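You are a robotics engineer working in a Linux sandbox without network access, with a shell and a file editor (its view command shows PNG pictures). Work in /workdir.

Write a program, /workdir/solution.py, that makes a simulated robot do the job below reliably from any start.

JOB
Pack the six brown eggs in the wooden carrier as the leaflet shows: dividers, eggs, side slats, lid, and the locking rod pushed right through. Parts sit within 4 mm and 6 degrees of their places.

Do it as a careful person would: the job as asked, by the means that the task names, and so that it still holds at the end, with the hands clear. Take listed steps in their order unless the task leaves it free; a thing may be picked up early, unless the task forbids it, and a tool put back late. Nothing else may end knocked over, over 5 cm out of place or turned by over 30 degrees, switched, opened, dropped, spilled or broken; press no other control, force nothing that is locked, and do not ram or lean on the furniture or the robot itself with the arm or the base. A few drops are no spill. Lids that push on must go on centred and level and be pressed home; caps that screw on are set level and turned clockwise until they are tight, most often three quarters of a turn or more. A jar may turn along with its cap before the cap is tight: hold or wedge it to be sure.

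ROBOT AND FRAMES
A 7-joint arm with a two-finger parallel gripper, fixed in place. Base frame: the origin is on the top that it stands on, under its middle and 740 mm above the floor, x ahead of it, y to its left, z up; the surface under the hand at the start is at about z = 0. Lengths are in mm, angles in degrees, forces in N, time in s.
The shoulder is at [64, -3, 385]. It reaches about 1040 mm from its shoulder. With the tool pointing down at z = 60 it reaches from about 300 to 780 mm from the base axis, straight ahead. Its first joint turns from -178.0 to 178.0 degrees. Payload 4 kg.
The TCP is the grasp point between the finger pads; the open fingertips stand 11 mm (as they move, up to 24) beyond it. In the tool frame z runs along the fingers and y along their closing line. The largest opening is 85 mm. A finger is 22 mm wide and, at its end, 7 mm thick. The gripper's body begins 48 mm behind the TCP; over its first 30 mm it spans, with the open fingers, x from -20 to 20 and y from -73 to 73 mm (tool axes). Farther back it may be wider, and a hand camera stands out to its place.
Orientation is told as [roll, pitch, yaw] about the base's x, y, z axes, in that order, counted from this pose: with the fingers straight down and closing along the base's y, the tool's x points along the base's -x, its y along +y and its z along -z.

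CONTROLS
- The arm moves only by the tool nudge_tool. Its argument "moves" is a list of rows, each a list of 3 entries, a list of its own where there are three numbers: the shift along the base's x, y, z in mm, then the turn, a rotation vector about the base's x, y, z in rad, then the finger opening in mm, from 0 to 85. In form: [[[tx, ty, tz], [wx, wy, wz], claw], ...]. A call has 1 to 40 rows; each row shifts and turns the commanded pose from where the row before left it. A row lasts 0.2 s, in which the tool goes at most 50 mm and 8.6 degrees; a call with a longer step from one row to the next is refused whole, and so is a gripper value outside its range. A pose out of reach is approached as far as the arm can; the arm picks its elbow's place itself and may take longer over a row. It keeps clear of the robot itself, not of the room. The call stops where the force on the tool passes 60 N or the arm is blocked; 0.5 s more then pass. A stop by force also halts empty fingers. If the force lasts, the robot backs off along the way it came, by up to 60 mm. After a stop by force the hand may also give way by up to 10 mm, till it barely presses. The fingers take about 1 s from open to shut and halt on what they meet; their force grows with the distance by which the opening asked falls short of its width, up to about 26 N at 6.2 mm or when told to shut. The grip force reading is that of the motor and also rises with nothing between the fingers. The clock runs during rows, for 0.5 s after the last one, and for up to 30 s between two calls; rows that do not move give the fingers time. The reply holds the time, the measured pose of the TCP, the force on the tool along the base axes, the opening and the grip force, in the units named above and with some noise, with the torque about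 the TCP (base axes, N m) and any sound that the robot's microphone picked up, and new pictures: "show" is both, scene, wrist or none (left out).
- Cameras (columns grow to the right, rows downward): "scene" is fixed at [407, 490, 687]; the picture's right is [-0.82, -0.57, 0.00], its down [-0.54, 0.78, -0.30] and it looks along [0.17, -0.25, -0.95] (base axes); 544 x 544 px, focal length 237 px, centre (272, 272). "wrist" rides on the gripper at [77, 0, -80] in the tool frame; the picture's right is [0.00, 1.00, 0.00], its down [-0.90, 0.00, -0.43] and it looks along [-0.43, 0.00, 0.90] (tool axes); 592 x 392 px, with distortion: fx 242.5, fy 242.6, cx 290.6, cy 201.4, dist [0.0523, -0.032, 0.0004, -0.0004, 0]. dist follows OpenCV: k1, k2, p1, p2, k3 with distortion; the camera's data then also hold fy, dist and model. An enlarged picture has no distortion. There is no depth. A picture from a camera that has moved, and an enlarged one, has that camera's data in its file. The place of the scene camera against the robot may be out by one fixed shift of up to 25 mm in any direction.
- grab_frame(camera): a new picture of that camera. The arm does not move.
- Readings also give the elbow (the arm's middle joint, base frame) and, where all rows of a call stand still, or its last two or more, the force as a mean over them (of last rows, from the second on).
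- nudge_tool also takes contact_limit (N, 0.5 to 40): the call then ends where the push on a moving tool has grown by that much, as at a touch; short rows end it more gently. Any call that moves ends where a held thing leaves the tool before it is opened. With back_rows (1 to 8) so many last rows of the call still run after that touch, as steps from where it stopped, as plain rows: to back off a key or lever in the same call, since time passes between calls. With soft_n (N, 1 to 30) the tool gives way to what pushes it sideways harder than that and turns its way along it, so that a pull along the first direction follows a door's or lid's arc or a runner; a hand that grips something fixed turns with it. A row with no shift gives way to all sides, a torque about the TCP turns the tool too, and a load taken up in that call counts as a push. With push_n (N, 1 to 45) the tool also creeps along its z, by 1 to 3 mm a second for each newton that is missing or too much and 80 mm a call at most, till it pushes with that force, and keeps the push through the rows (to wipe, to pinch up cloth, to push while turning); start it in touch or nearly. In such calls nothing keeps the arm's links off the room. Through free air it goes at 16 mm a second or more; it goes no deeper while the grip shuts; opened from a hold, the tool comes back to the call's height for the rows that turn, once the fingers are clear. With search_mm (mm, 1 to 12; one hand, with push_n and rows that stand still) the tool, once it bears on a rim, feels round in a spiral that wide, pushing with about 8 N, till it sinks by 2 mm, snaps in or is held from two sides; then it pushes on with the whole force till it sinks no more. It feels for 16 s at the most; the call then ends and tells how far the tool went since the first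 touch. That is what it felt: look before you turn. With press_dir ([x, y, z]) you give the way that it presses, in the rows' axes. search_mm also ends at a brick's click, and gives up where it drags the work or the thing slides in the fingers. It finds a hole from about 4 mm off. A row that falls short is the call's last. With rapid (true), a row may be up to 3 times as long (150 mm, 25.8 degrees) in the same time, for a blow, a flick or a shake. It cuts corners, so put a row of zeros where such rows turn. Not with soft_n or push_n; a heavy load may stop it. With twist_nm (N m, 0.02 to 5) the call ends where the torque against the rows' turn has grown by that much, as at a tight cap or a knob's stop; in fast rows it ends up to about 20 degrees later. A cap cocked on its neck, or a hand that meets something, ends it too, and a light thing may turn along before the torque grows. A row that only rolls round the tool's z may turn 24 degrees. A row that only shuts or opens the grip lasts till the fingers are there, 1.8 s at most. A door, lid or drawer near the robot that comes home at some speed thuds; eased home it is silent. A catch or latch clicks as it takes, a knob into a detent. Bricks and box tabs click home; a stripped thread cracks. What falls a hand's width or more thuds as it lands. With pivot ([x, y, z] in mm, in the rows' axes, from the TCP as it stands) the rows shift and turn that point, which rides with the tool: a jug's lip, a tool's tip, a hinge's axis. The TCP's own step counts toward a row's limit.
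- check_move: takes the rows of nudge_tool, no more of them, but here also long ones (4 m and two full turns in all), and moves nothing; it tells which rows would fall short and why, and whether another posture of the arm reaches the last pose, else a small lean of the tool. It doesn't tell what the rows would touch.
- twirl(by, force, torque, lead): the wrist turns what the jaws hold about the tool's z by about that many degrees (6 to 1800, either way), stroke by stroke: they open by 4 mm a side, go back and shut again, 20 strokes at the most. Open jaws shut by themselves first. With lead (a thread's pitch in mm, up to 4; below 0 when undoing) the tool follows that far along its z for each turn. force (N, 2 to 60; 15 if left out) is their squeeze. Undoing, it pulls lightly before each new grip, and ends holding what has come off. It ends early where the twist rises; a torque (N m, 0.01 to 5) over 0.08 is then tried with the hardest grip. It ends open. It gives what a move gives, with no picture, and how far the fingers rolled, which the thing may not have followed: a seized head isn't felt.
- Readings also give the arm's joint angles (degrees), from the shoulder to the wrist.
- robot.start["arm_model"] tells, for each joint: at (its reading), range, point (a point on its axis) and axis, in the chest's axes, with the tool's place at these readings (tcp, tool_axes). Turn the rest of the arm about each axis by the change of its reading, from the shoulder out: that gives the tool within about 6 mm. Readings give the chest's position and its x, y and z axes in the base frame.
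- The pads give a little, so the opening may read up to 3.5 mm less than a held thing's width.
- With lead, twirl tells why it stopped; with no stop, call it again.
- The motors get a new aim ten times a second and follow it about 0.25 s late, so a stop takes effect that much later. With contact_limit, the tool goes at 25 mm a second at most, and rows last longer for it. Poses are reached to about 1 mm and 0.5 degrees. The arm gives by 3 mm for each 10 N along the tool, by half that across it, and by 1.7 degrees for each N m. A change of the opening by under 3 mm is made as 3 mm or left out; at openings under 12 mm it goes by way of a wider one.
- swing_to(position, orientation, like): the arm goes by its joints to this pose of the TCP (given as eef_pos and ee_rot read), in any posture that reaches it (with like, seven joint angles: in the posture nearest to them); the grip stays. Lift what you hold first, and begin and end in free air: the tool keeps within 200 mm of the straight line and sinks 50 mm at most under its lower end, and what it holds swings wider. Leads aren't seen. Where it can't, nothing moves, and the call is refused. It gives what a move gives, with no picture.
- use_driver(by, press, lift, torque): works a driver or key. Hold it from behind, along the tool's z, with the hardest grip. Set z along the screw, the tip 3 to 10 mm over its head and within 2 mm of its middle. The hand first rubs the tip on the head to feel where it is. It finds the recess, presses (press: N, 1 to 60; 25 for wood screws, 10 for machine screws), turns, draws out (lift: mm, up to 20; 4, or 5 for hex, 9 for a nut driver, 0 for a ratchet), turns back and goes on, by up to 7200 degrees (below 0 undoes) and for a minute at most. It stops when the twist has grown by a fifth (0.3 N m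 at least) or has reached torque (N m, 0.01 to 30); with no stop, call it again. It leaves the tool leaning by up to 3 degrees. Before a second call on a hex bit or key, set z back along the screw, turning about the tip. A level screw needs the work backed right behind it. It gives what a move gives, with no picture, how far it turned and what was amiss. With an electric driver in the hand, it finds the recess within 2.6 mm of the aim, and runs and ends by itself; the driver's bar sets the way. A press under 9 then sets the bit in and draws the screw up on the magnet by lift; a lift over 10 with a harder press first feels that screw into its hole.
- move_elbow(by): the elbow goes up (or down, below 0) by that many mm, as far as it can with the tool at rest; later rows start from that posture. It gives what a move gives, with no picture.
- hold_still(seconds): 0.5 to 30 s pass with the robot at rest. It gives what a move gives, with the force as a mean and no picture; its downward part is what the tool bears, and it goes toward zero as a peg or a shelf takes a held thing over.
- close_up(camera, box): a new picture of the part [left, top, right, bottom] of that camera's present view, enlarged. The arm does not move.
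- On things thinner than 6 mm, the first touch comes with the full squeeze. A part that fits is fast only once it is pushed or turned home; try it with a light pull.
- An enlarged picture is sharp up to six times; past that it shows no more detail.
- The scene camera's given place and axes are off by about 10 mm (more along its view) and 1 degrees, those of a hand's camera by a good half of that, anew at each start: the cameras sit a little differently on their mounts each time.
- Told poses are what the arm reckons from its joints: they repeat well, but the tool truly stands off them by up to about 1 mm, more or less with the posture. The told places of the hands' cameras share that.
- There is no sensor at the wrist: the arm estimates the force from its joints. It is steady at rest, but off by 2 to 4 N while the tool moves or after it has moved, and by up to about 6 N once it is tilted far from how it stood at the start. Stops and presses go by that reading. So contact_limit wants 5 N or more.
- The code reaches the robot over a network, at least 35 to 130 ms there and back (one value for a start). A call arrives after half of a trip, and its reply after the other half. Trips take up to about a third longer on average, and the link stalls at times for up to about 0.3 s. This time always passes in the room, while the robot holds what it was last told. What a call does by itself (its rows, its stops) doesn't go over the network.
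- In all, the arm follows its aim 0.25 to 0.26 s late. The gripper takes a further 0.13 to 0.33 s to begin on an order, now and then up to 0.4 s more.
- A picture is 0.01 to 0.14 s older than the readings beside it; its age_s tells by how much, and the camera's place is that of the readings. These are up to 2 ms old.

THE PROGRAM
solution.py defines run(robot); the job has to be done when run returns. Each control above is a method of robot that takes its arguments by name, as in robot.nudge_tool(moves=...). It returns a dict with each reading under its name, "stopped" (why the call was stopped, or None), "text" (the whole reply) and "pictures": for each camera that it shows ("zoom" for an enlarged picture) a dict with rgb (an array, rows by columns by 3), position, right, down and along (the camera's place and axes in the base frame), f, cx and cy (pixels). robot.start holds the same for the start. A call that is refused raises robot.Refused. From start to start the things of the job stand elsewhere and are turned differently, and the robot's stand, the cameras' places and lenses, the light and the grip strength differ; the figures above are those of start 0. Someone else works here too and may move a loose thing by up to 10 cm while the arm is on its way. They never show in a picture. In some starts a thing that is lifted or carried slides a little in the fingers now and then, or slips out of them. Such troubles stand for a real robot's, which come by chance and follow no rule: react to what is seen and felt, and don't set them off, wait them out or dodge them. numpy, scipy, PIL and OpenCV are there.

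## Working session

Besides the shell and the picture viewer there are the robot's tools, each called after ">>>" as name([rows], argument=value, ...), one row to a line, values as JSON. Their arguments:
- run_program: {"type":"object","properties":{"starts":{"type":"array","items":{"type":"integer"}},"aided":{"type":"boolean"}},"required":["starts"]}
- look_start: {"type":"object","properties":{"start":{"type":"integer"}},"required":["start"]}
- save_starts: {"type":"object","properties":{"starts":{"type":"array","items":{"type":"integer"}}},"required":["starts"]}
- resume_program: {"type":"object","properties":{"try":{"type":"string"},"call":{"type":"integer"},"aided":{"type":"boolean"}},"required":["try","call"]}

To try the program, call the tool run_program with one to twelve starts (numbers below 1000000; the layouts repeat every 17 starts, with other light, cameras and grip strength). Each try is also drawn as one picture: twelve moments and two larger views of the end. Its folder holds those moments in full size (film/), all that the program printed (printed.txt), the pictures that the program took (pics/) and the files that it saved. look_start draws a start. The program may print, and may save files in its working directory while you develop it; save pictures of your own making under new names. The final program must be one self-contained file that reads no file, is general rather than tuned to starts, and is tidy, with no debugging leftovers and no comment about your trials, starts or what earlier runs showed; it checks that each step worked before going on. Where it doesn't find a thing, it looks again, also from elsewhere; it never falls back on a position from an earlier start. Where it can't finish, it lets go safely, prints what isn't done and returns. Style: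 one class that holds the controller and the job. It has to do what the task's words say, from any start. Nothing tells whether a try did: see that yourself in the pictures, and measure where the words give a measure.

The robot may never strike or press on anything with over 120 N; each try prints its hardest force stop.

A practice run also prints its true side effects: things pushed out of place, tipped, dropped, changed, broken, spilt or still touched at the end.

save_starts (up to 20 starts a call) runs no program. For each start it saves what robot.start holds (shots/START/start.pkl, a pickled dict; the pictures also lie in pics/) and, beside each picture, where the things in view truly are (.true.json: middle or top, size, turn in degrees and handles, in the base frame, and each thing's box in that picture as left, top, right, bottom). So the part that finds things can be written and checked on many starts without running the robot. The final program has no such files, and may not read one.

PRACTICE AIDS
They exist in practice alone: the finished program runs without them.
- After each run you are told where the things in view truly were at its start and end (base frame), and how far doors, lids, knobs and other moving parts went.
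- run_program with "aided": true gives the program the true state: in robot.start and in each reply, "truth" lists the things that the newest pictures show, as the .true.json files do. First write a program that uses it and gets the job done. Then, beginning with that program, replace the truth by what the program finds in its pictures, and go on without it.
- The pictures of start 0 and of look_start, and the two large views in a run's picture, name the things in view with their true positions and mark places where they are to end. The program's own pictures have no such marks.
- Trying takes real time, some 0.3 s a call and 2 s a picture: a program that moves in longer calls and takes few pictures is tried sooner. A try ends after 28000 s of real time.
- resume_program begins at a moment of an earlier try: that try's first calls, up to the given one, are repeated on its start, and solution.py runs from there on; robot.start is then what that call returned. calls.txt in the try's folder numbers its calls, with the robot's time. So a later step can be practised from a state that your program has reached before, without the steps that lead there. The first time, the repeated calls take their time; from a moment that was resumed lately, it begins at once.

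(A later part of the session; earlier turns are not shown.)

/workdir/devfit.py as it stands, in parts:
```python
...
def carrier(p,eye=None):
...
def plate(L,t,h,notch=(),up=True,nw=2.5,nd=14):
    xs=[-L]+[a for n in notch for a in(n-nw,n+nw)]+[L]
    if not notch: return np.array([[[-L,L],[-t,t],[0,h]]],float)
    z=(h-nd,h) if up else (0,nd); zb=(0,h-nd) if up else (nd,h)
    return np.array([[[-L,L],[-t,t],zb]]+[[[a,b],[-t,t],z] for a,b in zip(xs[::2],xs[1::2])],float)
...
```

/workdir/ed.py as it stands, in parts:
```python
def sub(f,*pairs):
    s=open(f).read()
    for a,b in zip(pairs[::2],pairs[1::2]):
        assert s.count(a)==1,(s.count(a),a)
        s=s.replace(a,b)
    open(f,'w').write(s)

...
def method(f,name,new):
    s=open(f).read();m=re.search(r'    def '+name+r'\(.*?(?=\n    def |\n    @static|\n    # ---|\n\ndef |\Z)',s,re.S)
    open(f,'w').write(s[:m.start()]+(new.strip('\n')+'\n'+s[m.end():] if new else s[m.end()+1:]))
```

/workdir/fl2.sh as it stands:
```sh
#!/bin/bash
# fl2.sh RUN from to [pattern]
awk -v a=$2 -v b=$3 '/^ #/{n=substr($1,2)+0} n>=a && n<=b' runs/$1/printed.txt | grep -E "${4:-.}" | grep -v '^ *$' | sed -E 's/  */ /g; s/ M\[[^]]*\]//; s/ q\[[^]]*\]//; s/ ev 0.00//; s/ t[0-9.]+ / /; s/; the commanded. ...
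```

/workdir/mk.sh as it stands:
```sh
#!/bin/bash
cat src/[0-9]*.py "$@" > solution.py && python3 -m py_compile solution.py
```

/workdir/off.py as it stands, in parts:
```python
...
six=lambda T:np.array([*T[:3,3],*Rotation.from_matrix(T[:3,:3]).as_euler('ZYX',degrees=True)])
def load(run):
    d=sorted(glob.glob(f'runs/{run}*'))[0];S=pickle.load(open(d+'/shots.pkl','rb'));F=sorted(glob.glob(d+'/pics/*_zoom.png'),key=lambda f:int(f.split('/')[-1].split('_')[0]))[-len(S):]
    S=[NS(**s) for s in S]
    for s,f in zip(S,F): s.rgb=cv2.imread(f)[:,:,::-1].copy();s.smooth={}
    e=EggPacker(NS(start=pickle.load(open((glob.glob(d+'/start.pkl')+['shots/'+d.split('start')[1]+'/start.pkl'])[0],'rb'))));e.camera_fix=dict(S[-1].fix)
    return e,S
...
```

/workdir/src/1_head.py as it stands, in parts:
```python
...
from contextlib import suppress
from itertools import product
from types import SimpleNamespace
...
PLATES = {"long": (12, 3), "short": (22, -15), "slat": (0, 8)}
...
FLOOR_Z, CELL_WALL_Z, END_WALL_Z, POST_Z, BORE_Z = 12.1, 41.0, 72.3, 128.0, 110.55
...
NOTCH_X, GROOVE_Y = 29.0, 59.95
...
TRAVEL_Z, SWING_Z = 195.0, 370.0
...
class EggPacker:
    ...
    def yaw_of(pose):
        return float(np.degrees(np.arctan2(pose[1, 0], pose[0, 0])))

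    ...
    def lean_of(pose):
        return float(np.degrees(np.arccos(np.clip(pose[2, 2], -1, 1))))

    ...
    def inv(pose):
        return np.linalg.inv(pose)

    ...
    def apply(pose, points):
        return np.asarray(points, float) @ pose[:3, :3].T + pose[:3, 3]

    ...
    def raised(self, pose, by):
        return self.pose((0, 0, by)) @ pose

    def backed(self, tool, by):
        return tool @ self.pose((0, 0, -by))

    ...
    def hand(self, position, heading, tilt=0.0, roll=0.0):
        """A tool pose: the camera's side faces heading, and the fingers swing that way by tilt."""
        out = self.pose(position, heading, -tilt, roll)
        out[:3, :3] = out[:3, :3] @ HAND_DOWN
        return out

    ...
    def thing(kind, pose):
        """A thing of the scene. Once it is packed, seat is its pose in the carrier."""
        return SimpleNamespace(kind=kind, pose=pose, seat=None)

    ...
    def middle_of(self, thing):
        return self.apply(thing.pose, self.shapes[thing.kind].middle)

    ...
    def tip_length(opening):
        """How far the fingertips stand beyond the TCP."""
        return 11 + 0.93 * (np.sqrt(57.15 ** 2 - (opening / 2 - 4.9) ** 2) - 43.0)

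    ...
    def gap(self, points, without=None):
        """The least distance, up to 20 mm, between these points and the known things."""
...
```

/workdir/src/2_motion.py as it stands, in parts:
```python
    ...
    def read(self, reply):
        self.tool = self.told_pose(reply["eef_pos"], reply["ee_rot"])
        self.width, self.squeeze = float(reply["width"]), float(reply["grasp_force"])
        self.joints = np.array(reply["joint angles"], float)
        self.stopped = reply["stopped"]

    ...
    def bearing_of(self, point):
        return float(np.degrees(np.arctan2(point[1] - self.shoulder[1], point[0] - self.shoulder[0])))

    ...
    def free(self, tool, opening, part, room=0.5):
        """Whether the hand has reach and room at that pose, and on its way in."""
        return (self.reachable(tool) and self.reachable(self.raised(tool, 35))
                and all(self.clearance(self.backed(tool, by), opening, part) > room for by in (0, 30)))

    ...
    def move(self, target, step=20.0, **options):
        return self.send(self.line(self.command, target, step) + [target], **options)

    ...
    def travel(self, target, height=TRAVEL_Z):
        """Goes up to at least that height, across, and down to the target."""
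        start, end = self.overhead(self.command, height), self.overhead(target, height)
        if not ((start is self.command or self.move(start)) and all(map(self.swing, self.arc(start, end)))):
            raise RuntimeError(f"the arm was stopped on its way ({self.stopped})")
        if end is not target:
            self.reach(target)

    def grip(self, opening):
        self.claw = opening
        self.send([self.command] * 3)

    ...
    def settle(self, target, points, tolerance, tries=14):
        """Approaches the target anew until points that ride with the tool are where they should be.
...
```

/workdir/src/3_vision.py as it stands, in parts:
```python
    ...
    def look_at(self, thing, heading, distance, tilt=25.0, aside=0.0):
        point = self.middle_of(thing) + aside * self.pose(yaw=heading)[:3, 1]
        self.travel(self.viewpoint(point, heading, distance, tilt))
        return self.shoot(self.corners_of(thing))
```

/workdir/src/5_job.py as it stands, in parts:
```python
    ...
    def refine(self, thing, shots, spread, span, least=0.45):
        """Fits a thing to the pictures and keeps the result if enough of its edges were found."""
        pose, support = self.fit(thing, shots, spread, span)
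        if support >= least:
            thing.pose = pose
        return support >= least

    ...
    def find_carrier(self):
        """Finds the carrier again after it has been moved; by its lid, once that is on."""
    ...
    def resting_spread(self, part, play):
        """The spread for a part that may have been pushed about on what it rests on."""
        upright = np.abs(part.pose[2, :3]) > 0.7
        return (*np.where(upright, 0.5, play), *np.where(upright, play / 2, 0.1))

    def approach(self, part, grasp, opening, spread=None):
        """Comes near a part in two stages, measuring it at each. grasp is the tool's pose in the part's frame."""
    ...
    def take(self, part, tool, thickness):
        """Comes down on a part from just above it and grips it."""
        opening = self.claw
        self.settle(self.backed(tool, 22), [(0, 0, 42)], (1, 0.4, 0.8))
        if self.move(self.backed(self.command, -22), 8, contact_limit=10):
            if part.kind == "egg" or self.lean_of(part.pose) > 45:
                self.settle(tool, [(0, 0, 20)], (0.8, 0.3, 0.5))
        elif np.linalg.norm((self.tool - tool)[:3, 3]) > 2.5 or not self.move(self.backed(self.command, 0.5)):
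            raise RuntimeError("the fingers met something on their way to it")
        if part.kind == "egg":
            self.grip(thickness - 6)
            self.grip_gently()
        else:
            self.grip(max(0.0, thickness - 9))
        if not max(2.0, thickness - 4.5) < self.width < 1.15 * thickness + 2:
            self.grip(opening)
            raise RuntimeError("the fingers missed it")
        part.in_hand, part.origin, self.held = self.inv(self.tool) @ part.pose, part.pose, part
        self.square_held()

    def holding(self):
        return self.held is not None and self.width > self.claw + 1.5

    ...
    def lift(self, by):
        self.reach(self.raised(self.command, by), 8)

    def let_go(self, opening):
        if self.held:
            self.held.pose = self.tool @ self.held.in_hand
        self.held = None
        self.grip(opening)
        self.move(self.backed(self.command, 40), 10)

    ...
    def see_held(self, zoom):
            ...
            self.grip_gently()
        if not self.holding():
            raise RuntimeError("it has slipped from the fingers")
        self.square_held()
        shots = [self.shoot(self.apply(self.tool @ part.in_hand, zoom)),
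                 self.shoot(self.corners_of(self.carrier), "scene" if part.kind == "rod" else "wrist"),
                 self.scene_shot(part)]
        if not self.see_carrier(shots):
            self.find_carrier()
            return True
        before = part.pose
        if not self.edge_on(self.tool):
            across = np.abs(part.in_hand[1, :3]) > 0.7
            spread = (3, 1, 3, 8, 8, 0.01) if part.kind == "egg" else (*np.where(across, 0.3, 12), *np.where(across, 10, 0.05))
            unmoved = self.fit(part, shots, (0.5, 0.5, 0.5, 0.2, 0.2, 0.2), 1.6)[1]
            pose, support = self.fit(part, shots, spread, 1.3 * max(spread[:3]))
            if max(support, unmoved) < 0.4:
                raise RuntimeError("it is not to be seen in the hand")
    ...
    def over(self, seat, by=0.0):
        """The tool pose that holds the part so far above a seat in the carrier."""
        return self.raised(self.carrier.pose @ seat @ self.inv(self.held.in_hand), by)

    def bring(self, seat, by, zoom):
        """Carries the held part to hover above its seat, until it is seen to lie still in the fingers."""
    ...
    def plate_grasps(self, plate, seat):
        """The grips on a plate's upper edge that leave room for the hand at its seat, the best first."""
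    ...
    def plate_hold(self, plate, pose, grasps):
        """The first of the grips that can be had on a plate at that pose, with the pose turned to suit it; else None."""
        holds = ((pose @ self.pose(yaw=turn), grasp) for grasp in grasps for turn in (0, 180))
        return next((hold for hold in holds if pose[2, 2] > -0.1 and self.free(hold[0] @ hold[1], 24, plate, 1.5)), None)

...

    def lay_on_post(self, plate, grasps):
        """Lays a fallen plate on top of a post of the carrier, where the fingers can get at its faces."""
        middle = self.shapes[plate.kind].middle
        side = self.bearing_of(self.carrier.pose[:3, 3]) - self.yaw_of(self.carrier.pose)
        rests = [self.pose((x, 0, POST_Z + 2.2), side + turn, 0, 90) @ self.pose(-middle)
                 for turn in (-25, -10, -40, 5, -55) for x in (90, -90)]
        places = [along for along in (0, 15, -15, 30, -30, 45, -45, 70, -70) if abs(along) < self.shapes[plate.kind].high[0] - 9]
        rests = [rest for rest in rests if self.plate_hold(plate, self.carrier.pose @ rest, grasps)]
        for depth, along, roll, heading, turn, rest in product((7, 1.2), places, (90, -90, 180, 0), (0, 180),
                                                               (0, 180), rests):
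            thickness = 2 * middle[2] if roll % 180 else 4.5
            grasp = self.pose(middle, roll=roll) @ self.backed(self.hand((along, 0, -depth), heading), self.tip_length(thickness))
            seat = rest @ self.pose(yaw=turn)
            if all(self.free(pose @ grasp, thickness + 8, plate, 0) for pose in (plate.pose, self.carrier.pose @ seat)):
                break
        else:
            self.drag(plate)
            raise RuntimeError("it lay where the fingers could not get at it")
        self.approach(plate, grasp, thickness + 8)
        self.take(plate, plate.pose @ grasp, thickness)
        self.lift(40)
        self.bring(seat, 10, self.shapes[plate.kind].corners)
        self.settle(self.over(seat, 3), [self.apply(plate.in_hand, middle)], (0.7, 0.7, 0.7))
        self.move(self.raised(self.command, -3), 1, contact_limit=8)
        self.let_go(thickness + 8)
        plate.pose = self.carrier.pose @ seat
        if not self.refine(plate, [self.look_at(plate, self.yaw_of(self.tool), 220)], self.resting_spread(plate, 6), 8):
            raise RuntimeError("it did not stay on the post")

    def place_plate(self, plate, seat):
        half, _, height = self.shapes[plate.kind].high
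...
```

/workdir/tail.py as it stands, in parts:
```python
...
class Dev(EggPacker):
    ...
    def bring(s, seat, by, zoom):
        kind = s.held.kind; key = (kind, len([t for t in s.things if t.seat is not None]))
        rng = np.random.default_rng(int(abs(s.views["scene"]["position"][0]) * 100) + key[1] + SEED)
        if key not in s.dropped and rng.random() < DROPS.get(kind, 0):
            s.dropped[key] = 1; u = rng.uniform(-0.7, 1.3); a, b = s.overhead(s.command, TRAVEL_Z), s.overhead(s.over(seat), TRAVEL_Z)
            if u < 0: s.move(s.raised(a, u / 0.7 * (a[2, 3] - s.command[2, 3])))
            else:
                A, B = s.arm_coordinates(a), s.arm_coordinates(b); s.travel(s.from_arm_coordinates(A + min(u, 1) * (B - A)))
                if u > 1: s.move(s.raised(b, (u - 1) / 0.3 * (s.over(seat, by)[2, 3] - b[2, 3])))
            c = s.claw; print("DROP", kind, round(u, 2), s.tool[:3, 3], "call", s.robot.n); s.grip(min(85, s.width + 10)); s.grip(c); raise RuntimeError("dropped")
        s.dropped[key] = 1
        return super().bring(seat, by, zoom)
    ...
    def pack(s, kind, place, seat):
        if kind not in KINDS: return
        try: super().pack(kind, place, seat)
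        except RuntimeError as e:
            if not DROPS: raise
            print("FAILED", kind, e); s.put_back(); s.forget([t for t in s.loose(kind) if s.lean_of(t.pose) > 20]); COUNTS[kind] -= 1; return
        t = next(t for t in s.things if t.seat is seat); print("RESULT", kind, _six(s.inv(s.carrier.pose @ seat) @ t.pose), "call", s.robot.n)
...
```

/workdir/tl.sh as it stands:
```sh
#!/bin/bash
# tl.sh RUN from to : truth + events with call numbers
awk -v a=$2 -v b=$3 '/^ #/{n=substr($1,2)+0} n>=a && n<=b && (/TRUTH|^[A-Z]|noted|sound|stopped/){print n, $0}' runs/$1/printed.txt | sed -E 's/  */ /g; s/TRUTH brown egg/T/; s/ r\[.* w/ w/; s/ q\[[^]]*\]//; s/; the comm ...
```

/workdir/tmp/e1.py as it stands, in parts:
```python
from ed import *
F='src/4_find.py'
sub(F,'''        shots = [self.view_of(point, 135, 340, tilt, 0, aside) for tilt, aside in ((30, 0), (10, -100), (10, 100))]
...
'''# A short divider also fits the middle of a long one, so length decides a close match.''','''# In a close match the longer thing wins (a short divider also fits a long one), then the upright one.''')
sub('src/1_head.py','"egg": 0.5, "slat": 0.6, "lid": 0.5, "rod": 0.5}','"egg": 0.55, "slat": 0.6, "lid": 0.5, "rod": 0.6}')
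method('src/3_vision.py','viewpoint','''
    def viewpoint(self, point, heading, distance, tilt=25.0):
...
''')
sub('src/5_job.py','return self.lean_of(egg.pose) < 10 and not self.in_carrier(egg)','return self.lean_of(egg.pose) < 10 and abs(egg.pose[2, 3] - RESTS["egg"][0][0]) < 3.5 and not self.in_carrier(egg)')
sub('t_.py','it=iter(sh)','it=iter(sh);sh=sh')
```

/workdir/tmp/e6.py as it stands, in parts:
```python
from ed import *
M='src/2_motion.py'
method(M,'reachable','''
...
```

```bash
cd /workdir && ./fl2.sh 020_start49 928 938 '#|TRUTH|fit' 125;  ./fl2.sh 020_start47 226 236 '#|TRUTH|fit' 125; ./fl2.sh 020_start45 149 154 '#' 125;  ./fl2.sh 020_start45 216 221 '#|fit' 125; ./fl2.sh 020_start45 514 522 '#|fit' 125
```

```text
 #928 swing p[451.4,-99.3,194.6] r[1.4,-0.1,170.0] F[-0.9,1.7,-0.4] w38.7 g0.0 
 #929 nudge p[451.6,-99.5,156.8] r[1.4,0.0,170.1] F[-1.8,0.8,-0.7] w38.7 g0.0 
 fit slat [265] approach sup 0.9 ev 0.9 d[-0.4 -0.1 0.1 0.0 -0.0 0. ] -> [454.3 -85.7 4.6 169.8 -0.0 -88.7] 
 #931 nudge p[452.1,-99.5,77.1] r[1.4,0.0,170.1] F[-2.6,0.1,0.8] w38.7 g0.0 
 fit slat [266] approach sup 0.9 ev 0.9 d[0.3 -0.3 0.0 -0. -0.0 0. ] -> [454.0 -85.7 4.9 169.8 -0.0 -88.7] 
 #933 nudge p[451.7,-99.4,48.9] r[1.4,0.0,170.0] F[-1.6,2.3,0.5] w38.7 g0.0 
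 #934 nudge p[451.6,-99.6,50.0] r[1.4,0.0,170.0] F[-1.5,2.1,1.3] w38.7 g0.1 
 #935 nudge p[451.5,-100.5,27.1] r[1.4,-0.1,170.0] F[-1.2,0.6,1.0] w38.7 g0.0 
 #936 nudge p[451.5,-100.5,27.2] r[1.4,0.0,170.0] F[-1.1,0.5,1.0] w38.7 g0.2 
 #937 nudge p[451.9,-100.2,28.1] r[1.4,0.0,170.1] F[-1.4,1.6,2.5] w22.1 g0.0 
 #938 nudge p[451.9,-100.1,27.2] r[1.4,0.0,170.1] F[-2.1,0.7,0.0] w38.7 g0.1 
 #226 nudge p[522.2,-108.9,75.0] r[-1.8,0.0,-165.4] F[0.6,2.2,-2.7] w36.4 g0.0 
 fit short [62] approach sup 0.7 ev 0.7 d[-0.2 0.0 -0.0 0. -0.0 0. ] -> [525.8 -120.5 2.0 14.8 0.1 -88.4] 
 #228 nudge p[522.6,-109.1,46.7] r[-1.8,0.0,-165.4] F[1.3,2.1,-1.0] w36.4 g0.1 
 #229 nudge p[522.8,-108.6,47.2] r[-1.8,0.0,-165.4] F[1.1,1.7,-1.8] w36.4 g0.1 
 #230 nudge p[522.1,-107.7,24.5] r[-1.8,0.0,-165.4] F[1.7,3.6,-2.2] w36.4 g0.1 
 #231 nudge p[522.2,-107.7,25.0] r[-1.8,0.0,-165.4] F[1.7,3.5,-2.2] w36.4 g0.0 
 #232 nudge p[522.2,-107.7,24.8] r[-1.8,0.0,-165.4] F[1.1,3.4,-1.8] w28.1 g41.0 
 #233 nudge p[522.1,-107.9,64.8] r[-1.8,0.0,-165.4] F[0.6,2.6,-2.6] w28.1 g40.4 
 #234 nudge p[522.3,-107.8,195.3] r[-1.8,0.0,-165.4] F[0.2,0.3,-2.0] w28.1 g40.5 
 #235 swing p[539.3,21.2,195.0] r[-0.9,-0.1,-90.1] F[0.7,1.6,-2.2] w28.1 g40.9 
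 #236 swing p[520.4,157.6,195.0] r[-0.1,0.3,-15.4] F[0.5,0.8,-1.6] w28.1 g41.2 
 TRUTH short divider [521,157,172] 165.0 88
 fit carrier [63,64,65] see_carrier sup 0.7 d[0.0 0.5 -0.0 0.1 -0. 0.0] -> [486.5 75.1 -0.0 68.3 -0. 0.0] 
 fit short [63,64,65] see_held sup 0.7 d[0.1 0.0 0.3 0.0 -0.0 -0.0] -> [523.5 170.8 172.5 164.6 -0.1 -89.9] hand [0.3 -13.6 -
 fit short [63,64,65] see_held sup 0.7 d[0.1 0.1 0.3 0.1 -0.0 -0. ] -> [523.6 170.8 172.4 164.6 0. -89.9 ] hand [0.3 -13.6 -2
 fit short [63,64] see_held sup 0.6 d[0.2 0.0 0.0 0. -0. -0. ] -> [523.6 171.1 172.5 164.6 -0.1 -89.9 ] hand [0.3 -13.9 -22.4
 #149 nudge p[397.4,-106.4,273.1] r[0.1,9.9,146.1] F[-2.0,0.0,-2.1] w20.3 g0.0 
 #150 swing p[321.9,-176.4,194.7] r[0.0,0.1,146.9] F[0.4,-0.4,-0.4] w20.3 g0.1 
 #151 nudge p[321.9,-175.6,74.3] r[0.0,0.1,146.9] F[-0.3,-1.1,-0.9] w20.3 g0.0 
 #152 nudge p[322.0,-176.0,45.8] r[0.0,0.1,146.9] F[-2.6,-0.6,0.7] w20.3 g0.0 
 #153 nudge p[331.1,-182.1,45.6] r[0.0,-0.2,146.9] F[-7.1,1.6,7.0] w20.3 g0.3 
 #154 nudge p[333.5,-183.4,82.6] r[0.0,-0.1,146.9] F[-0.5,-1.2,-0.7] w20.3 g0.0 
 #217 nudge p[335.0,-184.1,93.1] r[6.6,0.2,55.6] F[-2.5,0.6,-1.5] w36.5 g0.0 
 fit long [58] approach sup 0.7 ev 0.8 d[0.4 -0.3 -0.3 -0. -0.0 0. ] -> [341.5 -189.3 19.0 -124.3 -0.2 83.4] 
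 #219 nudge p[334.5,-184.3,64.6] r[6.6,0.2,55.6] F[-0.5,-0.4,0.1] w36.5 g0.0 
 #220 nudge p[333.6,-184.3,54.7] r[6.7,0.2,55.6] F[-0.9,-0.3,2.4] w36.5 g0.1 stopped in row 3: the force on the tool changed 
 #221 nudge p[333.4,-184.2,54.8] r[6.6,0.2,55.6] F[-1.4,-0.3,1.5] w36.5 g0.6 
 #514 swing p[466.9,-61.5,200.0] r[-5.3,8.4,-165.0] F[-0.6,-0.4,-0.9] w36.0 g0.1 
 #515 swing p[329.5,-197.1,195.1] r[-8.0,-0.1,-124.5] F[-1.6,1.7,-1.8] w36.0 g0.1 
 #516 nudge p[328.9,-196.6,172.6] r[-8.0,-0.1,-124.5] F[-1.7,1.5,-1.2] w36.0 g0.0 
 fit short [134] approach sup 0.6 ev 0.7 d[0.6 0. -0.1 -0.0 0.0 -0. ] -> [303.5 -196.8 22.8 55.5 0.0 98.0] 
 #518 nudge p[329.6,-196.2,92.5] r[-8.0,-0.1,-124.5] F[-0.7,0.7,-1.8] w36.0 g0.1 
 fit short [135] approach sup 0.6 ev 0.7 d[0.4 -0.3 0.1 -0. 0.0 0. ] -> [303.9 -196.5 22.4 55.5 0.0 98.0] 
 #520 nudge p[328.9,-195.4,64.3] r[-8.0,-0.1,-124.5] F[0.1,0.7,-0.6] w36.0 g0.0 
 #521 nudge p[328.2,-194.9,53.0] r[-8.1,-0.1,-124.5] F[-1.9,0.2,-2.1] w36.0 g0.1 stopped in row 3: the force on the tool chan
 #522 nudge p[327.6,-194.8,53.3] r[-8.0,-0.1,-124.5] F[-1.6,-0.7,-2.1] w36.0 g0.1 
```

```bash
cd /workdir && python3 - <<'E'
from ed import *
H,M,V,F,J='src/1_head.py','src/2_motion.py','src/3_vision.py','src/4_find.py','src/5_job.py'
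method(J,'drag','''
    def fallen_plate_grips(self, plate, pose):
        """The grips, each with its width, for which there is room on a fallen plate at that pose."""
        shape = self.shapes[plate.kind]
        places = [along for along in (0, 15, -15, 30, -30, 45, -45, 70, -70) if abs(along) < shape.high[0] - 9]
        for depth, along, roll, heading in product((7, -1), places, (90, -90, 180, 0), (0, 180)):
            width = shape.high[2] if roll % 180 else 4.5
            tips = self.pose(shape.middle, roll=roll) @ self.hand((along, 0, -depth), heading)
            grasp = self.backed(tips, self.tip_length(width))
            if (pose @ grasp)[2, 2] < -0.5 and self.free(pose @ grasp, width + 7, plate, 1):
                yield grasp, width

    def laid_flat(self, plate, shift):
        """How a plate would lie, flat on what is under it, after that shift."""
        shape = self.shapes[plate.kind]
        pose = self.pose(self.middle_of(plate) + shift, self.yaw_of(plate.pose), 0, 90) @ self.pose(-shape.middle)
        pose = self.raised(pose, 12)
        while pose[2, 3] > 3 and self.gap(self.apply(pose, shape.body), plate) > 2.5:
            pose = self.raised(pose, -1)
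        return pose

    def drag(self, plate):
        """Draws a fallen plate to where there is room to grip it, with the fingertips pressing lightly on it."""
        shape, yaw = self.shapes[plate.kind], self.yaw_of(plate.pose)
        above = self.apply(self.raised(plate.pose, 6), shape.body)
        shifts = [length * self.pose(yaw=yaw + turn)[:3, 0] for length in (12, 25, 38, 55) for turn in range(0, 360, 45)]
        shifts = [each for each in shifts if all(self.gap(above + k * each / 8, plate) > -0.5 for k in range(2, 9))]
        useful = (each for each in shifts if any(self.fallen_plate_grips(plate, self.laid_flat(plate, each))))
        for shift in chain(useful, reversed(shifts)):
            for tilt, along, turn in product((0, -15, 15, -30), (0, 15, -15, 30, -30), (90, -90, 0, 180)):
                tips = self.hand(self.apply(plate.pose, shape.middle + (along, 0, 0)), yaw + turn, tilt)
                tool = self.raised(self.backed(tips, self.tip_length(20)), 4 + abs(tilt) / 5)
                if all(self.free(self.pose(share * shift) @ tool, 20, plate, 0) for share in (0, 0.5, 1)):
                    self.grip(20)
                    self.travel(self.raised(tool, 30))
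                    self.move(self.raised(tool, -4), 2, contact_limit=6)
                    self.move(self.pose(shift * (1 + 4 / np.linalg.norm(shift))) @ self.command, 1.5, push_n=7)
                    self.move(self.raised(self.command, 40))
                    return
''')
method(J,'lay_on_post','''
    def lay_on_post(self, plate, grasps):
        """Lays a fallen plate on top of a post of the carrier, where the fingers can get at its faces."""
        middle = self.shapes[plate.kind].middle
        if abs(plate.pose[2, 2]) < 0.2:
            level = self.pose(middle, roll=np.degrees(np.arctan(plate.pose[2, 2] / plate.pose[2, 1])))
            plate.pose = plate.pose @ level @ self.pose(-middle)
        side = self.bearing_of(self.carrier.pose[:3, 3]) - self.yaw_of(self.carrier.pose)
        rests = [self.pose((x, 0, POST_Z + 2.2), side + turn, 0, 90) @ self.pose(-middle)
                 for turn in (-25, -10, -40, 5, -55) for x in (90, -90)]
        seats = [rest @ self.pose(yaw=turn) for rest in rests
                 if self.plate_hold(plate, self.carrier.pose @ rest, grasps) for turn in (0, 180)]
        plan = next(((grasp, width, seat) for grasp, width in self.fallen_plate_grips(plate, plate.pose)
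                     for seat in seats if self.free(self.carrier.pose @ seat @ grasp, width + 7, plate, 0)), None)
        if plan is None:
            self.drag(plate)
            raise RuntimeError("it lay where the fingers could not get at it")
        grasp, width, seat = plan
        self.approach(plate, grasp, width + 7)
        self.take(plate, plate.pose @ grasp, width)
        self.lift(40)
        self.bring(seat, 10, self.shapes[plate.kind].corners)
        self.settle(self.over(seat, 3), [self.apply(plate.in_hand, middle)], (0.7, 0.7, 0.7))
        self.move(self.raised(self.command, -4), 1, contact_limit=8)
        self.let_go(width + 7)
        plate.pose = self.carrier.pose @ seat
        shot = self.look_at(plate, self.yaw_of(self.tool), 220)
        if not self.refine(plate, [shot], self.resting_spread(plate, 6), 8):
            raise RuntimeError("it did not stay on the post")
''')
sub(H,'from itertools import product','from itertools import chain, product')
sub(J,'''        if self.move(self.backed(self.command, -22), 8, contact_limit=10):
            if part.kind == "egg" or self.lean_of(part.pose) > 45:
                self.settle(tool, [(0, 0, 20)], (0.8, 0.3, 0.5))
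        elif np.linalg.norm((self.tool - tool)[:3, 3]) > 2.5 or not self.move(self.backed(self.command, 0.5)):
            raise RuntimeError("the fingers met something on their way to it")
''','''        self.move(self.backed(self.command, -22), 8, contact_limit=10)
        if np.linalg.norm((self.tool - tool)[:3, 3]) > 3.5:
            raise RuntimeError("the fingers met something on their way to it")
        if part.kind == "egg" or self.lean_of(part.pose) > 45:
            self.settle(tool, [(0, 0, 20)], (0.8, 0.3, 0.5))
        if part.kind in PLATES and self.apply(self.inv(tool), self.middle_of(part))[2] > self.tip_length(thickness) > 0 \\
                and thickness > 20:
            self.feel_ground(part)
''','''    def holding(self):''','''    def feel_ground(self, plate):
        """Lowers the fingertips to the ground beside a flat plate, which also tells how high the plate lies."""
        if not self.move(self.backed(self.command, -9), 0.6, contact_limit=6):
            self.move(self.backed(self.command, 0.3))
            tips = self.apply(self.tool, (0, 0, self.tip_length(self.width)))
            plate.pose = self.raised(plate.pose, tips[2] + 2 - self.middle_of(plate)[2])

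    def holding(self):''','''            self.find_carrier()
        # The hand''','''            with suppress(RuntimeError):
                self.find_carrier()
        # The hand''')
sub(J,'''        if part.kind in PLATES and self.apply(self.inv(tool), self.middle_of(part))[2] > self.tip_length(thickness) > 0 \\
                and thickness > 20:
''','''        shallow = self.apply(self.inv(tool), self.middle_of(part))[2] > self.tip_length(thickness)
        if part.kind in PLATES and thickness > 20 and shallow:
''')
s=open('tail.py').read()
a=s.index('            s.dropped[key] = 1; u = rng.uniform(-0.7');b=s.index('        s.dropped[key] = 1\n        return super().bring')
s=s[:a]+'''            s.dropped[key] = 1; u = rng.uniform(0, 1); s.move(s.raised(s.command, u * (TRAVEL_Z - s.command[2, 3])))
            print("DROP", kind, round(u, 2), s.tool[:3, 3], "call", s.robot.n); s.claw = min(85, s.width + 9); s.move(s.raised(s.command, 25), 8); raise RuntimeError("dropped")
'''+s[b:]
open('tail.py','w').write(s)
E
cat > tmp/d.py <<'E'
import sys;sys.path.insert(0,'.')
from off import *
for run,n,kind in (('020_start45',148,'long'),('020_start45',180,'long'),('020_start46',350,'slat')):
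    e,S=load(run);C=pickle.load(open(f'runs/{run}/cands.pkl','rb'));i=max(s.id for s in S if s.call<=n)
    c=max([c for c in C if c['shots'][-1]>=i-3 and c['shots'][-1]<=i and c['kind']==kind and c['d']<4],key=lambda c:c['v'])
    e.things=[e.thing(*t) for t in c['things']];e.carrier=next(t for t in e.things if t.kind=='carrier');p=e.thing(kind,c['pose']);e.things.append(p)
    log=[];e.grip=lambda *a:0
    def mv(T,*a,**k): e.command=T;log.append(six(T)[:3])
    e.travel=e.move=mv;t=time.time()
    def ap(pl,g,o): raise RuntimeError('plan %s'%six(g))
    e.approach=ap
    try: e.lay_on_post(p,e.plate_grasps(p,e.pose((0,0,FLOOR_Z)) if kind=='long' else e.pose((0,-GROOVE_Y,41))))
    except RuntimeError as x: print(run,six(c['pose']),six(p.pose),x,log[1:3],round(time.time()-t))
E
python3 tmp/d.py
```

```text
020_start45 [ 333.78 -183.61   18.8    56.93   -0.42  -82.09] [ 333.89 -183.69   20.72   56.93   -0.42  -90.  ] it lay where the fingers could not get at it [array([ 322.15, -176.05,   44.67]), array([ 328.15, -204.43,   44.67])] 5
020_start45 [ 341.97 -188.85   20.12   55.56    0.02  -85.46] [ 342.01 -188.87   21.23   55.56    0.02  -90.  ] it lay where the fingers could not get at it [array([ 330.46, -180.95,   45.17]), array([ 333.4 , -196.68,   45.17])] 5
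020_start46 [ 219.82 -109.85    5.01   46.65   -1.     59.74] [ 219.82 -109.85    5.01   46.65   -1.     59.74] it lay where the fingers could not get at it [array([ 233.97, -123.4 ,   38.95]), array([274.47, -80.49,  38.95])] 9
```

```bash
cd /workdir && cat > var.py <<'E'
KINDS = ("long", "short", "slat", "lid", "rod")
ORACLE = False
SEED = 0
LOW = False
DROPS = {"long": 0.9, "short": 0.6, "slat": 0.6, "lid": 0.6, "rod": 1}
E
sed -i 's/print("FAILED", kind, e); s.put_back(); s.forget(\[t for t in s.loose(kind) if s.lean_of(t.pose) > 20\]); COUNTS\[kind\] -= 1; return/raise/' tail.py; ./mk.sh tail.py var.py
```

```text
(no output)
```

>>> run_program(starts=[50,51,52,53,54,55], aided=true)

```text
start 50: the program ran to its end; ended at 1595 s after 772 calls; force stops 0; side effects: none; picture: runs/021_start50/film.png
truly, at the start (base frame, mm): egg carrier middle [452.0, 74.0, 64.0], turned 34.0 degrees; long divider middle [325.0, -144.0, 24.0], turned 54.0 degrees; short divider middle [390.0, -190.0, 24.0], turned 54.0 degrees; side slat middle [293.0, -120.0, 26.0], turned 54.0 degrees; short divider middle [358.0, -167.0, 24.0], turned 54.0 degrees; side slat middle [261.0, -97.0, 26.0], turned 54.0 degrees; brown egg middle [644.0, 154.0, 37.0], turned 52.0 degrees; brown egg middle [690.0, 213.0, 37.0], turned 52.0 degrees; brown egg middle [736.0, 272.0, 37.0], turned 52.0 degrees; brown egg middle [703.0, 108.0, 37.0], turned 52.0 degrees; brown egg middle [749.0, 167.0, 37.0], turned 52.0 degrees; brown egg middle [795.0, 226.0, 37.0], turned 52.0 degrees; carrier lid middle [574.0, 333.0, 15.0], turned 46.0 degrees; locking rod middle [202.0, -56.0, 28.0], turned -42.0 degrees; carrier leaflet middle [259.0, 304.0, 133.0], turned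 49.0 degrees; rod rest middle [201.0, -56.0, 15.0], turned 48.0 degrees
truly, at the end (base frame, mm): egg carrier middle [452.0, 73.0, 64.0], turned 34.0 degrees; side slat middle [485.0, 23.0, 56.0], turned -146.0 degrees; brown egg middle [644.0, 154.0, 37.0], turned 52.0 degrees; brown egg middle [690.0, 213.0, 37.0], turned 52.0 degrees; brown egg middle [736.0, 272.0, 37.0], turned 52.0 degrees; brown egg middle [703.0, 108.0, 37.0], turned 52.0 degrees; brown egg middle [749.0, 167.0, 37.0], turned 52.0 degrees; brown egg middle [795.0, 226.0, 37.0], turned 52.0 degrees; carrier lid middle [452.0, 73.0, 87.0], turned 34.0 degrees; locking rod middle [250.0, -65.0, 9.0], turned -42.0 degrees; slotted board middle [327.0, -145.0, 9.0], turned 55.0 degrees; rod rest middle [201.0, -56.0, 15.0], turned 48.0 degrees; carrier leaflet middle [259.0, 304.0, 133.0], turned 49.0 degrees

start 51: the program ran to its end; ended at 1705 s after 781 calls; force stops 0; side effects: none; picture: runs/021_start51/film.png
truly, at the start (base frame, mm): egg carrier middle [544.0, 84.0, 64.0], turned 24.0 degrees; long divider middle [366.0, -116.0, 24.0], turned 66.0 degrees; short divider middle [439.0, -148.0, 24.0], turned 66.0 degrees; side slat middle [329.0, -99.0, 26.0], turned 66.0 degrees; short divider middle [403.0, -132.0, 24.0], turned 66.0 degrees; side slat middle [293.0, -83.0, 26.0], turned 66.0 degrees; brown egg middle [672.0, 210.0, 37.0], turned 47.0 degrees; brown egg middle [723.0, 265.0, 37.0], turned 47.0 degrees; brown egg middle [774.0, 320.0, 37.0], turned 47.0 degrees; brown egg middle [726.0, 159.0, 37.0], turned 47.0 degrees; brown egg middle [778.0, 214.0, 37.0], turned 47.0 degrees; brown egg middle [829.0, 269.0, 37.0], turned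 47.0 degrees; carrier lid middle [623.0, 415.0, 15.0], turned 21.0 degrees; locking rod middle [292.0, 65.0, 28.0], turned -44.0 degrees; slotted board middle [366.0, -116.0, 9.0], turned 66.0 degrees
truly, at the end (base frame, mm): egg carrier middle [544.0, 84.0, 64.0], turned 24.0 degrees; side slat middle [519.0, 139.0, 56.0], turned 24.0 degrees; brown egg middle [672.0, 210.0, 37.0], turned 47.0 degrees; brown egg middle [723.0, 265.0, 37.0], turned 47.0 degrees; brown egg middle [774.0, 320.0, 37.0], turned 47.0 degrees; brown egg middle [726.0, 159.0, 37.0], turned 47.0 degrees; brown egg middle [778.0, 214.0, 37.0], turned 47.0 degrees; brown egg middle [829.0, 269.0, 37.0], turned 47.0 degrees; carrier lid middle [544.0, 84.0, 87.0], turned 24.0 degrees; locking rod middle [540.0, 82.0, 109.0], turned -66.0 degrees; carrier leaflet middle [278.0, 243.0, 133.0], turned 45.0 degrees; rod rest middle [291.0, 64.0, 15.0], turned 46.0 degrees; egg board middle [750.0, 239.0, 7.0], turned 47.0 degrees; slotted board middle [367.0, -116.0, 9.0], turned 66.0 degrees

start 52: the program ran to its end; ended at 1052 s after 393 calls; force stops 0; side effects: none; picture: runs/021_start52/film.png
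truly, at the start (base frame, mm): egg carrier middle [451.0, 47.0, 64.0], turned 51.0 degrees; long divider middle [326.0, -171.0, 24.0], turned 49.0 degrees; short divider middle [387.0, -223.0, 24.0], turned 49.0 degrees; side slat middle [296.0, -145.0, 26.0], turned 49.0 degrees; short divider middle [356.0, -197.0, 24.0], turned 49.0 degrees; side slat middle [265.0, -119.0, 26.0], turned 49.0 degrees; brown egg middle [648.0, 182.0, 37.0], turned 31.0 degrees; brown egg middle [712.0, 222.0, 37.0], turned 31.0 degrees; brown egg middle [776.0, 261.0, 37.0], turned 31.0 degrees; brown egg middle [687.0, 119.0, 37.0], turned 31.0 degrees; brown egg middle [751.0, 158.0, 37.0], turned 31.0 degrees; brown egg middle [815.0, 197.0, 37.0], turned 31.0 degrees; carrier lid middle [628.0, 348.0, 15.0], turned 45.0 degrees; locking rod middle [252.0, 22.0, 28.0], turned -48.0 degrees; carrier leaflet middle [300.0, 288.0, 133.0], turned 46.0 degrees
truly, at the end (base frame, mm): egg carrier middle [451.0, 47.0, 64.0], turned 51.0 degrees; long divider middle [298.0, -148.0, 32.0], turned 52.0 degrees; short divider middle [391.0, -222.0, 24.0], turned 52.0 degrees; side slat middle [295.0, -146.0, 26.0], turned 52.0 degrees; short divider middle [360.0, -197.0, 24.0], turned 52.0 degrees; side slat middle [264.0, -121.0, 26.0], turned 52.0 degrees; brown egg middle [648.0, 182.0, 37.0], turned 31.0 degrees; brown egg middle [712.0, 222.0, 37.0], turned 31.0 degrees; brown egg middle [776.0, 261.0, 37.0], turned 31.0 degrees; brown egg middle [687.0, 119.0, 37.0], turned 31.0 degrees; brown egg middle [751.0, 158.0, 37.0], turned 31.0 degrees; brown egg middle [815.0, 197.0, 37.0], turned 31.0 degrees; carrier lid middle [628.0, 348.0, 15.0], turned 45.0 degrees; locking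 rod middle [252.0, 22.0, 28.0], turned -48.0 degrees; slotted board middle [327.0, -170.0, 9.0], turned 52.0 degrees; rod rest middle [251.0, 21.0, 15.0], turned 42.0 degrees

start 53: the program ran to its end; ended at 1313 s after 646 calls; force stops 0; side effects: none; picture: runs/021_start53/film.png
truly, at the start (base frame, mm): egg carrier middle [503.0, 100.0, 64.0], turned 40.0 degrees; long divider middle [360.0, -98.0, 24.0], turned 71.0 degrees; short divider middle [435.0, -125.0, 24.0], turned 71.0 degrees; side slat middle [322.0, -85.0, 26.0], turned 71.0 degrees; short divider middle [398.0, -112.0, 24.0], turned 71.0 degrees; side slat middle [284.0, -72.0, 26.0], turned 71.0 degrees; brown egg middle [679.0, 211.0, 37.0], turned 42.0 degrees; brown egg middle [735.0, 261.0, 37.0], turned 42.0 degrees; brown egg middle [791.0, 311.0, 37.0], turned 42.0 degrees; brown egg middle [729.0, 155.0, 37.0], turned 42.0 degrees; brown egg middle [785.0, 205.0, 37.0], turned 42.0 degrees; brown egg middle [841.0, 255.0, 37.0], turned 42.0 degrees; carrier lid middle [603.0, 317.0, 15.0], turned 44.0 degrees; locking rod middle [208.0, 0.0, 28.0], turned -42.0 degrees; carrier leaflet middle [307.0, 294.0, 133.0], turned 45.0 degrees; egg board middle [760.0, 233.0, 7.0], turned 42.0 degrees
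truly, at the end (base frame, mm): egg carrier middle [504.0, 100.0, 64.0], turned 40.0 degrees; side slat middle [542.0, 55.0, 56.0], turned -140.0 degrees; brown egg middle [679.0, 211.0, 37.0], turned 42.0 degrees; brown egg middle [735.0, 261.0, 37.0], turned 42.0 degrees; brown egg middle [791.0, 311.0, 37.0], turned 42.0 degrees; brown egg middle [729.0, 155.0, 37.0], turned 42.0 degrees; brown egg middle [785.0, 205.0, 37.0], turned 42.0 degrees; brown egg middle [841.0, 255.0, 37.0], turned 42.0 degrees; carrier lid middle [505.0, 101.0, 87.0], turned 40.0 degrees; locking rod middle [501.0, 98.0, 109.0], turned 130.0 degrees; carrier leaflet middle [307.0, 294.0, 133.0], turned 45.0 degrees; slotted board middle [361.0, -99.0, 9.0], turned 71.0 degrees; rod rest middle [206.0, 1.0, 15.0], turned 46.0 degrees; egg board middle [760.0, 233.0, 7.0], turned 42.0 degrees

start 54: the program ran to its end; ended at 1117 s after 571 calls; force stops 0; side effects: none; picture: runs/021_start54/film.png
truly, at the start (base frame, mm): egg carrier middle [507.0, 86.0, 64.0], turned 52.0 degrees; long divider middle [378.0, -115.0, 24.0], turned 32.0 degrees; short divider middle [421.0, -183.0, 24.0], turned 32.0 degrees; side slat middle [357.0, -81.0, 26.0], turned 32.0 degrees; short divider middle [400.0, -149.0, 24.0], turned 32.0 degrees; side slat middle [335.0, -48.0, 26.0], turned 32.0 degrees; brown egg middle [685.0, 176.0, 37.0], turned 48.0 degrees; brown egg middle [735.0, 232.0, 37.0], turned 48.0 degrees; brown egg middle [786.0, 287.0, 37.0], turned 48.0 degrees; brown egg middle [740.0, 126.0, 37.0], turned 48.0 degrees; brown egg middle [791.0, 181.0, 37.0], turned 48.0 degrees; brown egg middle [841.0, 236.0, 37.0], turned 48.0 degrees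; carrier lid middle [656.0, 356.0, 15.0], turned 44.0 degrees; locking rod middle [232.0, 16.0, 28.0], turned -56.0 degrees; carrier leaflet middle [316.0, 354.0, 133.0], turned 45.0 degrees; egg board middle [762.0, 206.0, 7.0], turned 48.0 degrees
truly, at the end (base frame, mm): egg carrier middle [506.0, 87.0, 64.0], turned 52.0 degrees; brown egg middle [685.0, 176.0, 37.0], turned 48.0 degrees; brown egg middle [735.0, 232.0, 37.0], turned 48.0 degrees; brown egg middle [786.0, 287.0, 37.0], turned 48.0 degrees; brown egg middle [740.0, 126.0, 37.0], turned 48.0 degrees; brown egg middle [791.0, 181.0, 37.0], turned 48.0 degrees; brown egg middle [841.0, 236.0, 37.0], turned 48.0 degrees; carrier lid middle [507.0, 87.0, 87.0], turned 52.0 degrees; locking rod middle [503.0, 84.0, 109.0], turned 142.0 degrees; carrier leaflet middle [316.0, 354.0, 133.0], turned 45.0 degrees; slotted board middle [378.0, -115.0, 9.0], turned 33.0 degrees; rod rest middle [230.0, 17.0, 15.0], turned 33.0 degrees; egg board middle [762.0, 206.0, 7.0], turned 48.0 degrees

start 55: the program ran to its end; ended at 1772 s after 850 calls; force stops 0; side effects: none; picture: runs/021_start55/film.png
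truly, at the start (base frame, mm): egg carrier middle [483.0, 117.0, 64.0], turned 29.0 degrees; long divider middle [341.0, -148.0, 24.0], turned 71.0 degrees; short divider middle [417.0, -174.0, 24.0], turned 71.0 degrees; side slat middle [303.0, -136.0, 26.0], turned 71.0 degrees; short divider middle [379.0, -161.0, 24.0], turned 71.0 degrees; side slat middle [265.0, -123.0, 26.0], turned 71.0 degrees; brown egg middle [680.0, 198.0, 37.0], turned 46.0 degrees; brown egg middle [732.0, 251.0, 37.0], turned 46.0 degrees; brown egg middle [784.0, 305.0, 37.0], turned 46.0 degrees; brown egg middle [733.0, 145.0, 37.0], turned 46.0 degrees; brown egg middle [786.0, 199.0, 37.0], turned 46.0 degrees; brown egg middle [838.0, 252.0, 37.0], turned 46.0 degrees; carrier lid middle [634.0, 424.0, 15.0], turned 24.0 degrees; locking rod middle [200.0, -55.0, 28.0], turned -48.0 degrees; carrier leaflet middle [279.0, 254.0, 133.0], turned 51.0 degrees; slotted board middle [341.0, -148.0, 9.0], turned 71.0 degrees
truly, at the end (base frame, mm): egg carrier middle [483.0, 117.0, 64.0], turned 29.0 degrees; side slat middle [454.0, 170.0, 56.0], turned -151.0 degrees; brown egg middle [680.0, 198.0, 37.0], turned 46.0 degrees; brown egg middle [732.0, 251.0, 37.0], turned 46.0 degrees; brown egg middle [784.0, 305.0, 37.0], turned 46.0 degrees; brown egg middle [733.0, 145.0, 37.0], turned 46.0 degrees; brown egg middle [786.0, 199.0, 37.0], turned 46.0 degrees; brown egg middle [838.0, 252.0, 37.0], turned 46.0 degrees; carrier lid middle [483.0, 117.0, 87.0], turned 29.0 degrees; locking rod middle [259.0, -64.0, 9.0], turned 155.0 degrees; carrier leaflet middle [279.0, 254.0, 133.0], turned 51.0 degrees; slotted board middle [341.0, -148.0, 9.0], turned 71.0 degrees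; rod rest middle [199.0, -55.0, 15.0], turned 42.0 degrees
```

```bash
cd /workdir && ls && wc -l src/*.py && python3 ev.py 021 60 | cut -c1-200
```

```text
__pycache__
c1.py
devbase.py
devfit.py
dump.py
ed.py
eg.py
eg2.py
el.sh
ev.py
ev.sh
exp_roll.py
f1.py
f2.py
fl.sh
fl2.sh
g1.py
g2.py
g3.py
g4.py
g5.py
h1.py
h2.py
lg.sh
mk.sh
mont.py
off.py
ov.py
pics
py
q1.py
q2.py
qh.py
rf.py
runs
shots
show.py
solution.py
src
st.py
start0
t1.py
t2.py
t2_.py
t3.py
t_.py
tail.py
tl.sh
tmp
tv.py
var.py
  320 src/1_head.py
  176 src/2_motion.py
  252 src/3_vision.py
  237 src/4_find.py
  675 src/5_job.py
 1660 total
021_start50 DROP long@85u0.87 [326,-141,20]y40t90 LAY142 +long222 DROP
021_start51 DROP long@83u0.07 [369,-116,24]y66t13 +long166 +short202 D
021_start52 DROP long@79u0.71 [303,-151,32]y52t0 T147:fingers missed i
021_start53 DROP long@81u0.53 [361,-107,28]y69t17 +long182 DROP short@
021_start54 DROP long@82u0.24 [388,-130,20]y32t90 LAY141 +long219 DROP
021_start55 DROP long@86u0.69 [339,-147,24]y71t11 +long171 DROP short@
```

```bash
cd /workdir && python3 ev.py 021 2500
```

```text
021_start50 DROP long@85u0.87 [326,-141,20]y40t90 LAY142 +long222 DROP short@235u0.39 [362,-165,24]y54t169 +short296 +short341 +slat383 DROP slat@398u0.89 [253,-124,21]y57t90 LAY426 T433:lay where fingers could not get  [258,-149,21]y58t90 LAY462 +slat543 +lid580 DROP rod@597u0.76 [250,-65,9]y-42t88 T616:is out of reach. T634:is out of reach. T652:is out of reach. T670:is out of reach. T688:is out of reach. T706:is out of reach. T724:is out of reach. T742:is out of reach. T760:is out of reach. Stopped: the locking rod could not be put in its place. Not 
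021_start51 DROP long@83u0.07 [369,-116,24]y66t13 +long166 +short202 DROP short@217u0.63 [443,-140,24]y66t180 +short269 DROP slat@283u0.5 [259,-68,3]y66t90 +slat348 LAY348 T358:lay where fingers could not get  [236,-119,3]y66t90 LAY388 T395:lay where fingers could not get  [220,-156,3]y66t90 LAY424 DROP slat@440u0.9 [162,-134,3]y49t90 LAY466 T474:lay where fingers could not get  [165,-189,3]y49t90 LAY503 T510:lay where fingers could not get  [155,-199,3]y49t90 LAY537 +slat621 DROP lid@638u0.8 [544,84,175]y24t1 +lid689 DROP rod@705u0.7 [345,12,9]y-61t88 +rod780 DONE
021_start52 DROP long@79u0.71 [303,-151,32]y52t0 T147:fingers missed it. [306,-152,32]y52t0 T175:fingers missed it. [307,-154,32]y52t0 T204:fingers missed it. T232:fingers missed it. T260:fingers missed it. T289:fingers missed it. T317:fingers missed it. [301,-150,32]y52t0 T345:fingers missed it. [299,-149,32]y52t0 T373:fingers missed it. Stopped: the long divider could not be put in its place. Not
021_start53 DROP long@81u0.53 [361,-107,28]y69t17 +long182 DROP short@194u0.04 [398,-109,24]y71t180 +short248 +short284 DROP slat@297u0.81 [305,-80,21]y71t90 LAY325 +slat406 LAY406 +slat485 DROP lid@500u0.04 +lid549 DROP rod@566u0.4 [352,-26,110]y130t90 +rod645 DONE
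021_start54 DROP long@82u0.24 [388,-130,20]y32t90 LAY141 +long219 DROP short@231u0.14 [405,-151,29]y36t166 +short290 DROP short@306u0.74 [430,-177,24]y33t180 +short358 +slat398 +slat440 +lid475 DROP rod@491u0.86 [239,23,28]y123t90 +rod570 DONE
021_start55 DROP long@86u0.69 [339,-147,24]y71t11 +long171 DROP short@184u0.14 [380,-158,24]y71t180 +short238 +short278 +slat323 DROP slat@337u0.41 [307,-128,30]y73t6 +slat402 DROP lid@422u0.93 [483,117,87]y29t0 +lid481 DROP rod@498u0.94 [259,-64,9]y155t88 T517:is out of reach. T541:is out of reach. T565:is out of reach. S T628:is out of reach. S T703:is out of reach. T727:is out of reach. T751:is out of reach. T775:is out of reach. S T838:is out of reach. Stopped: the locking rod could not be put in its place. Not 
```

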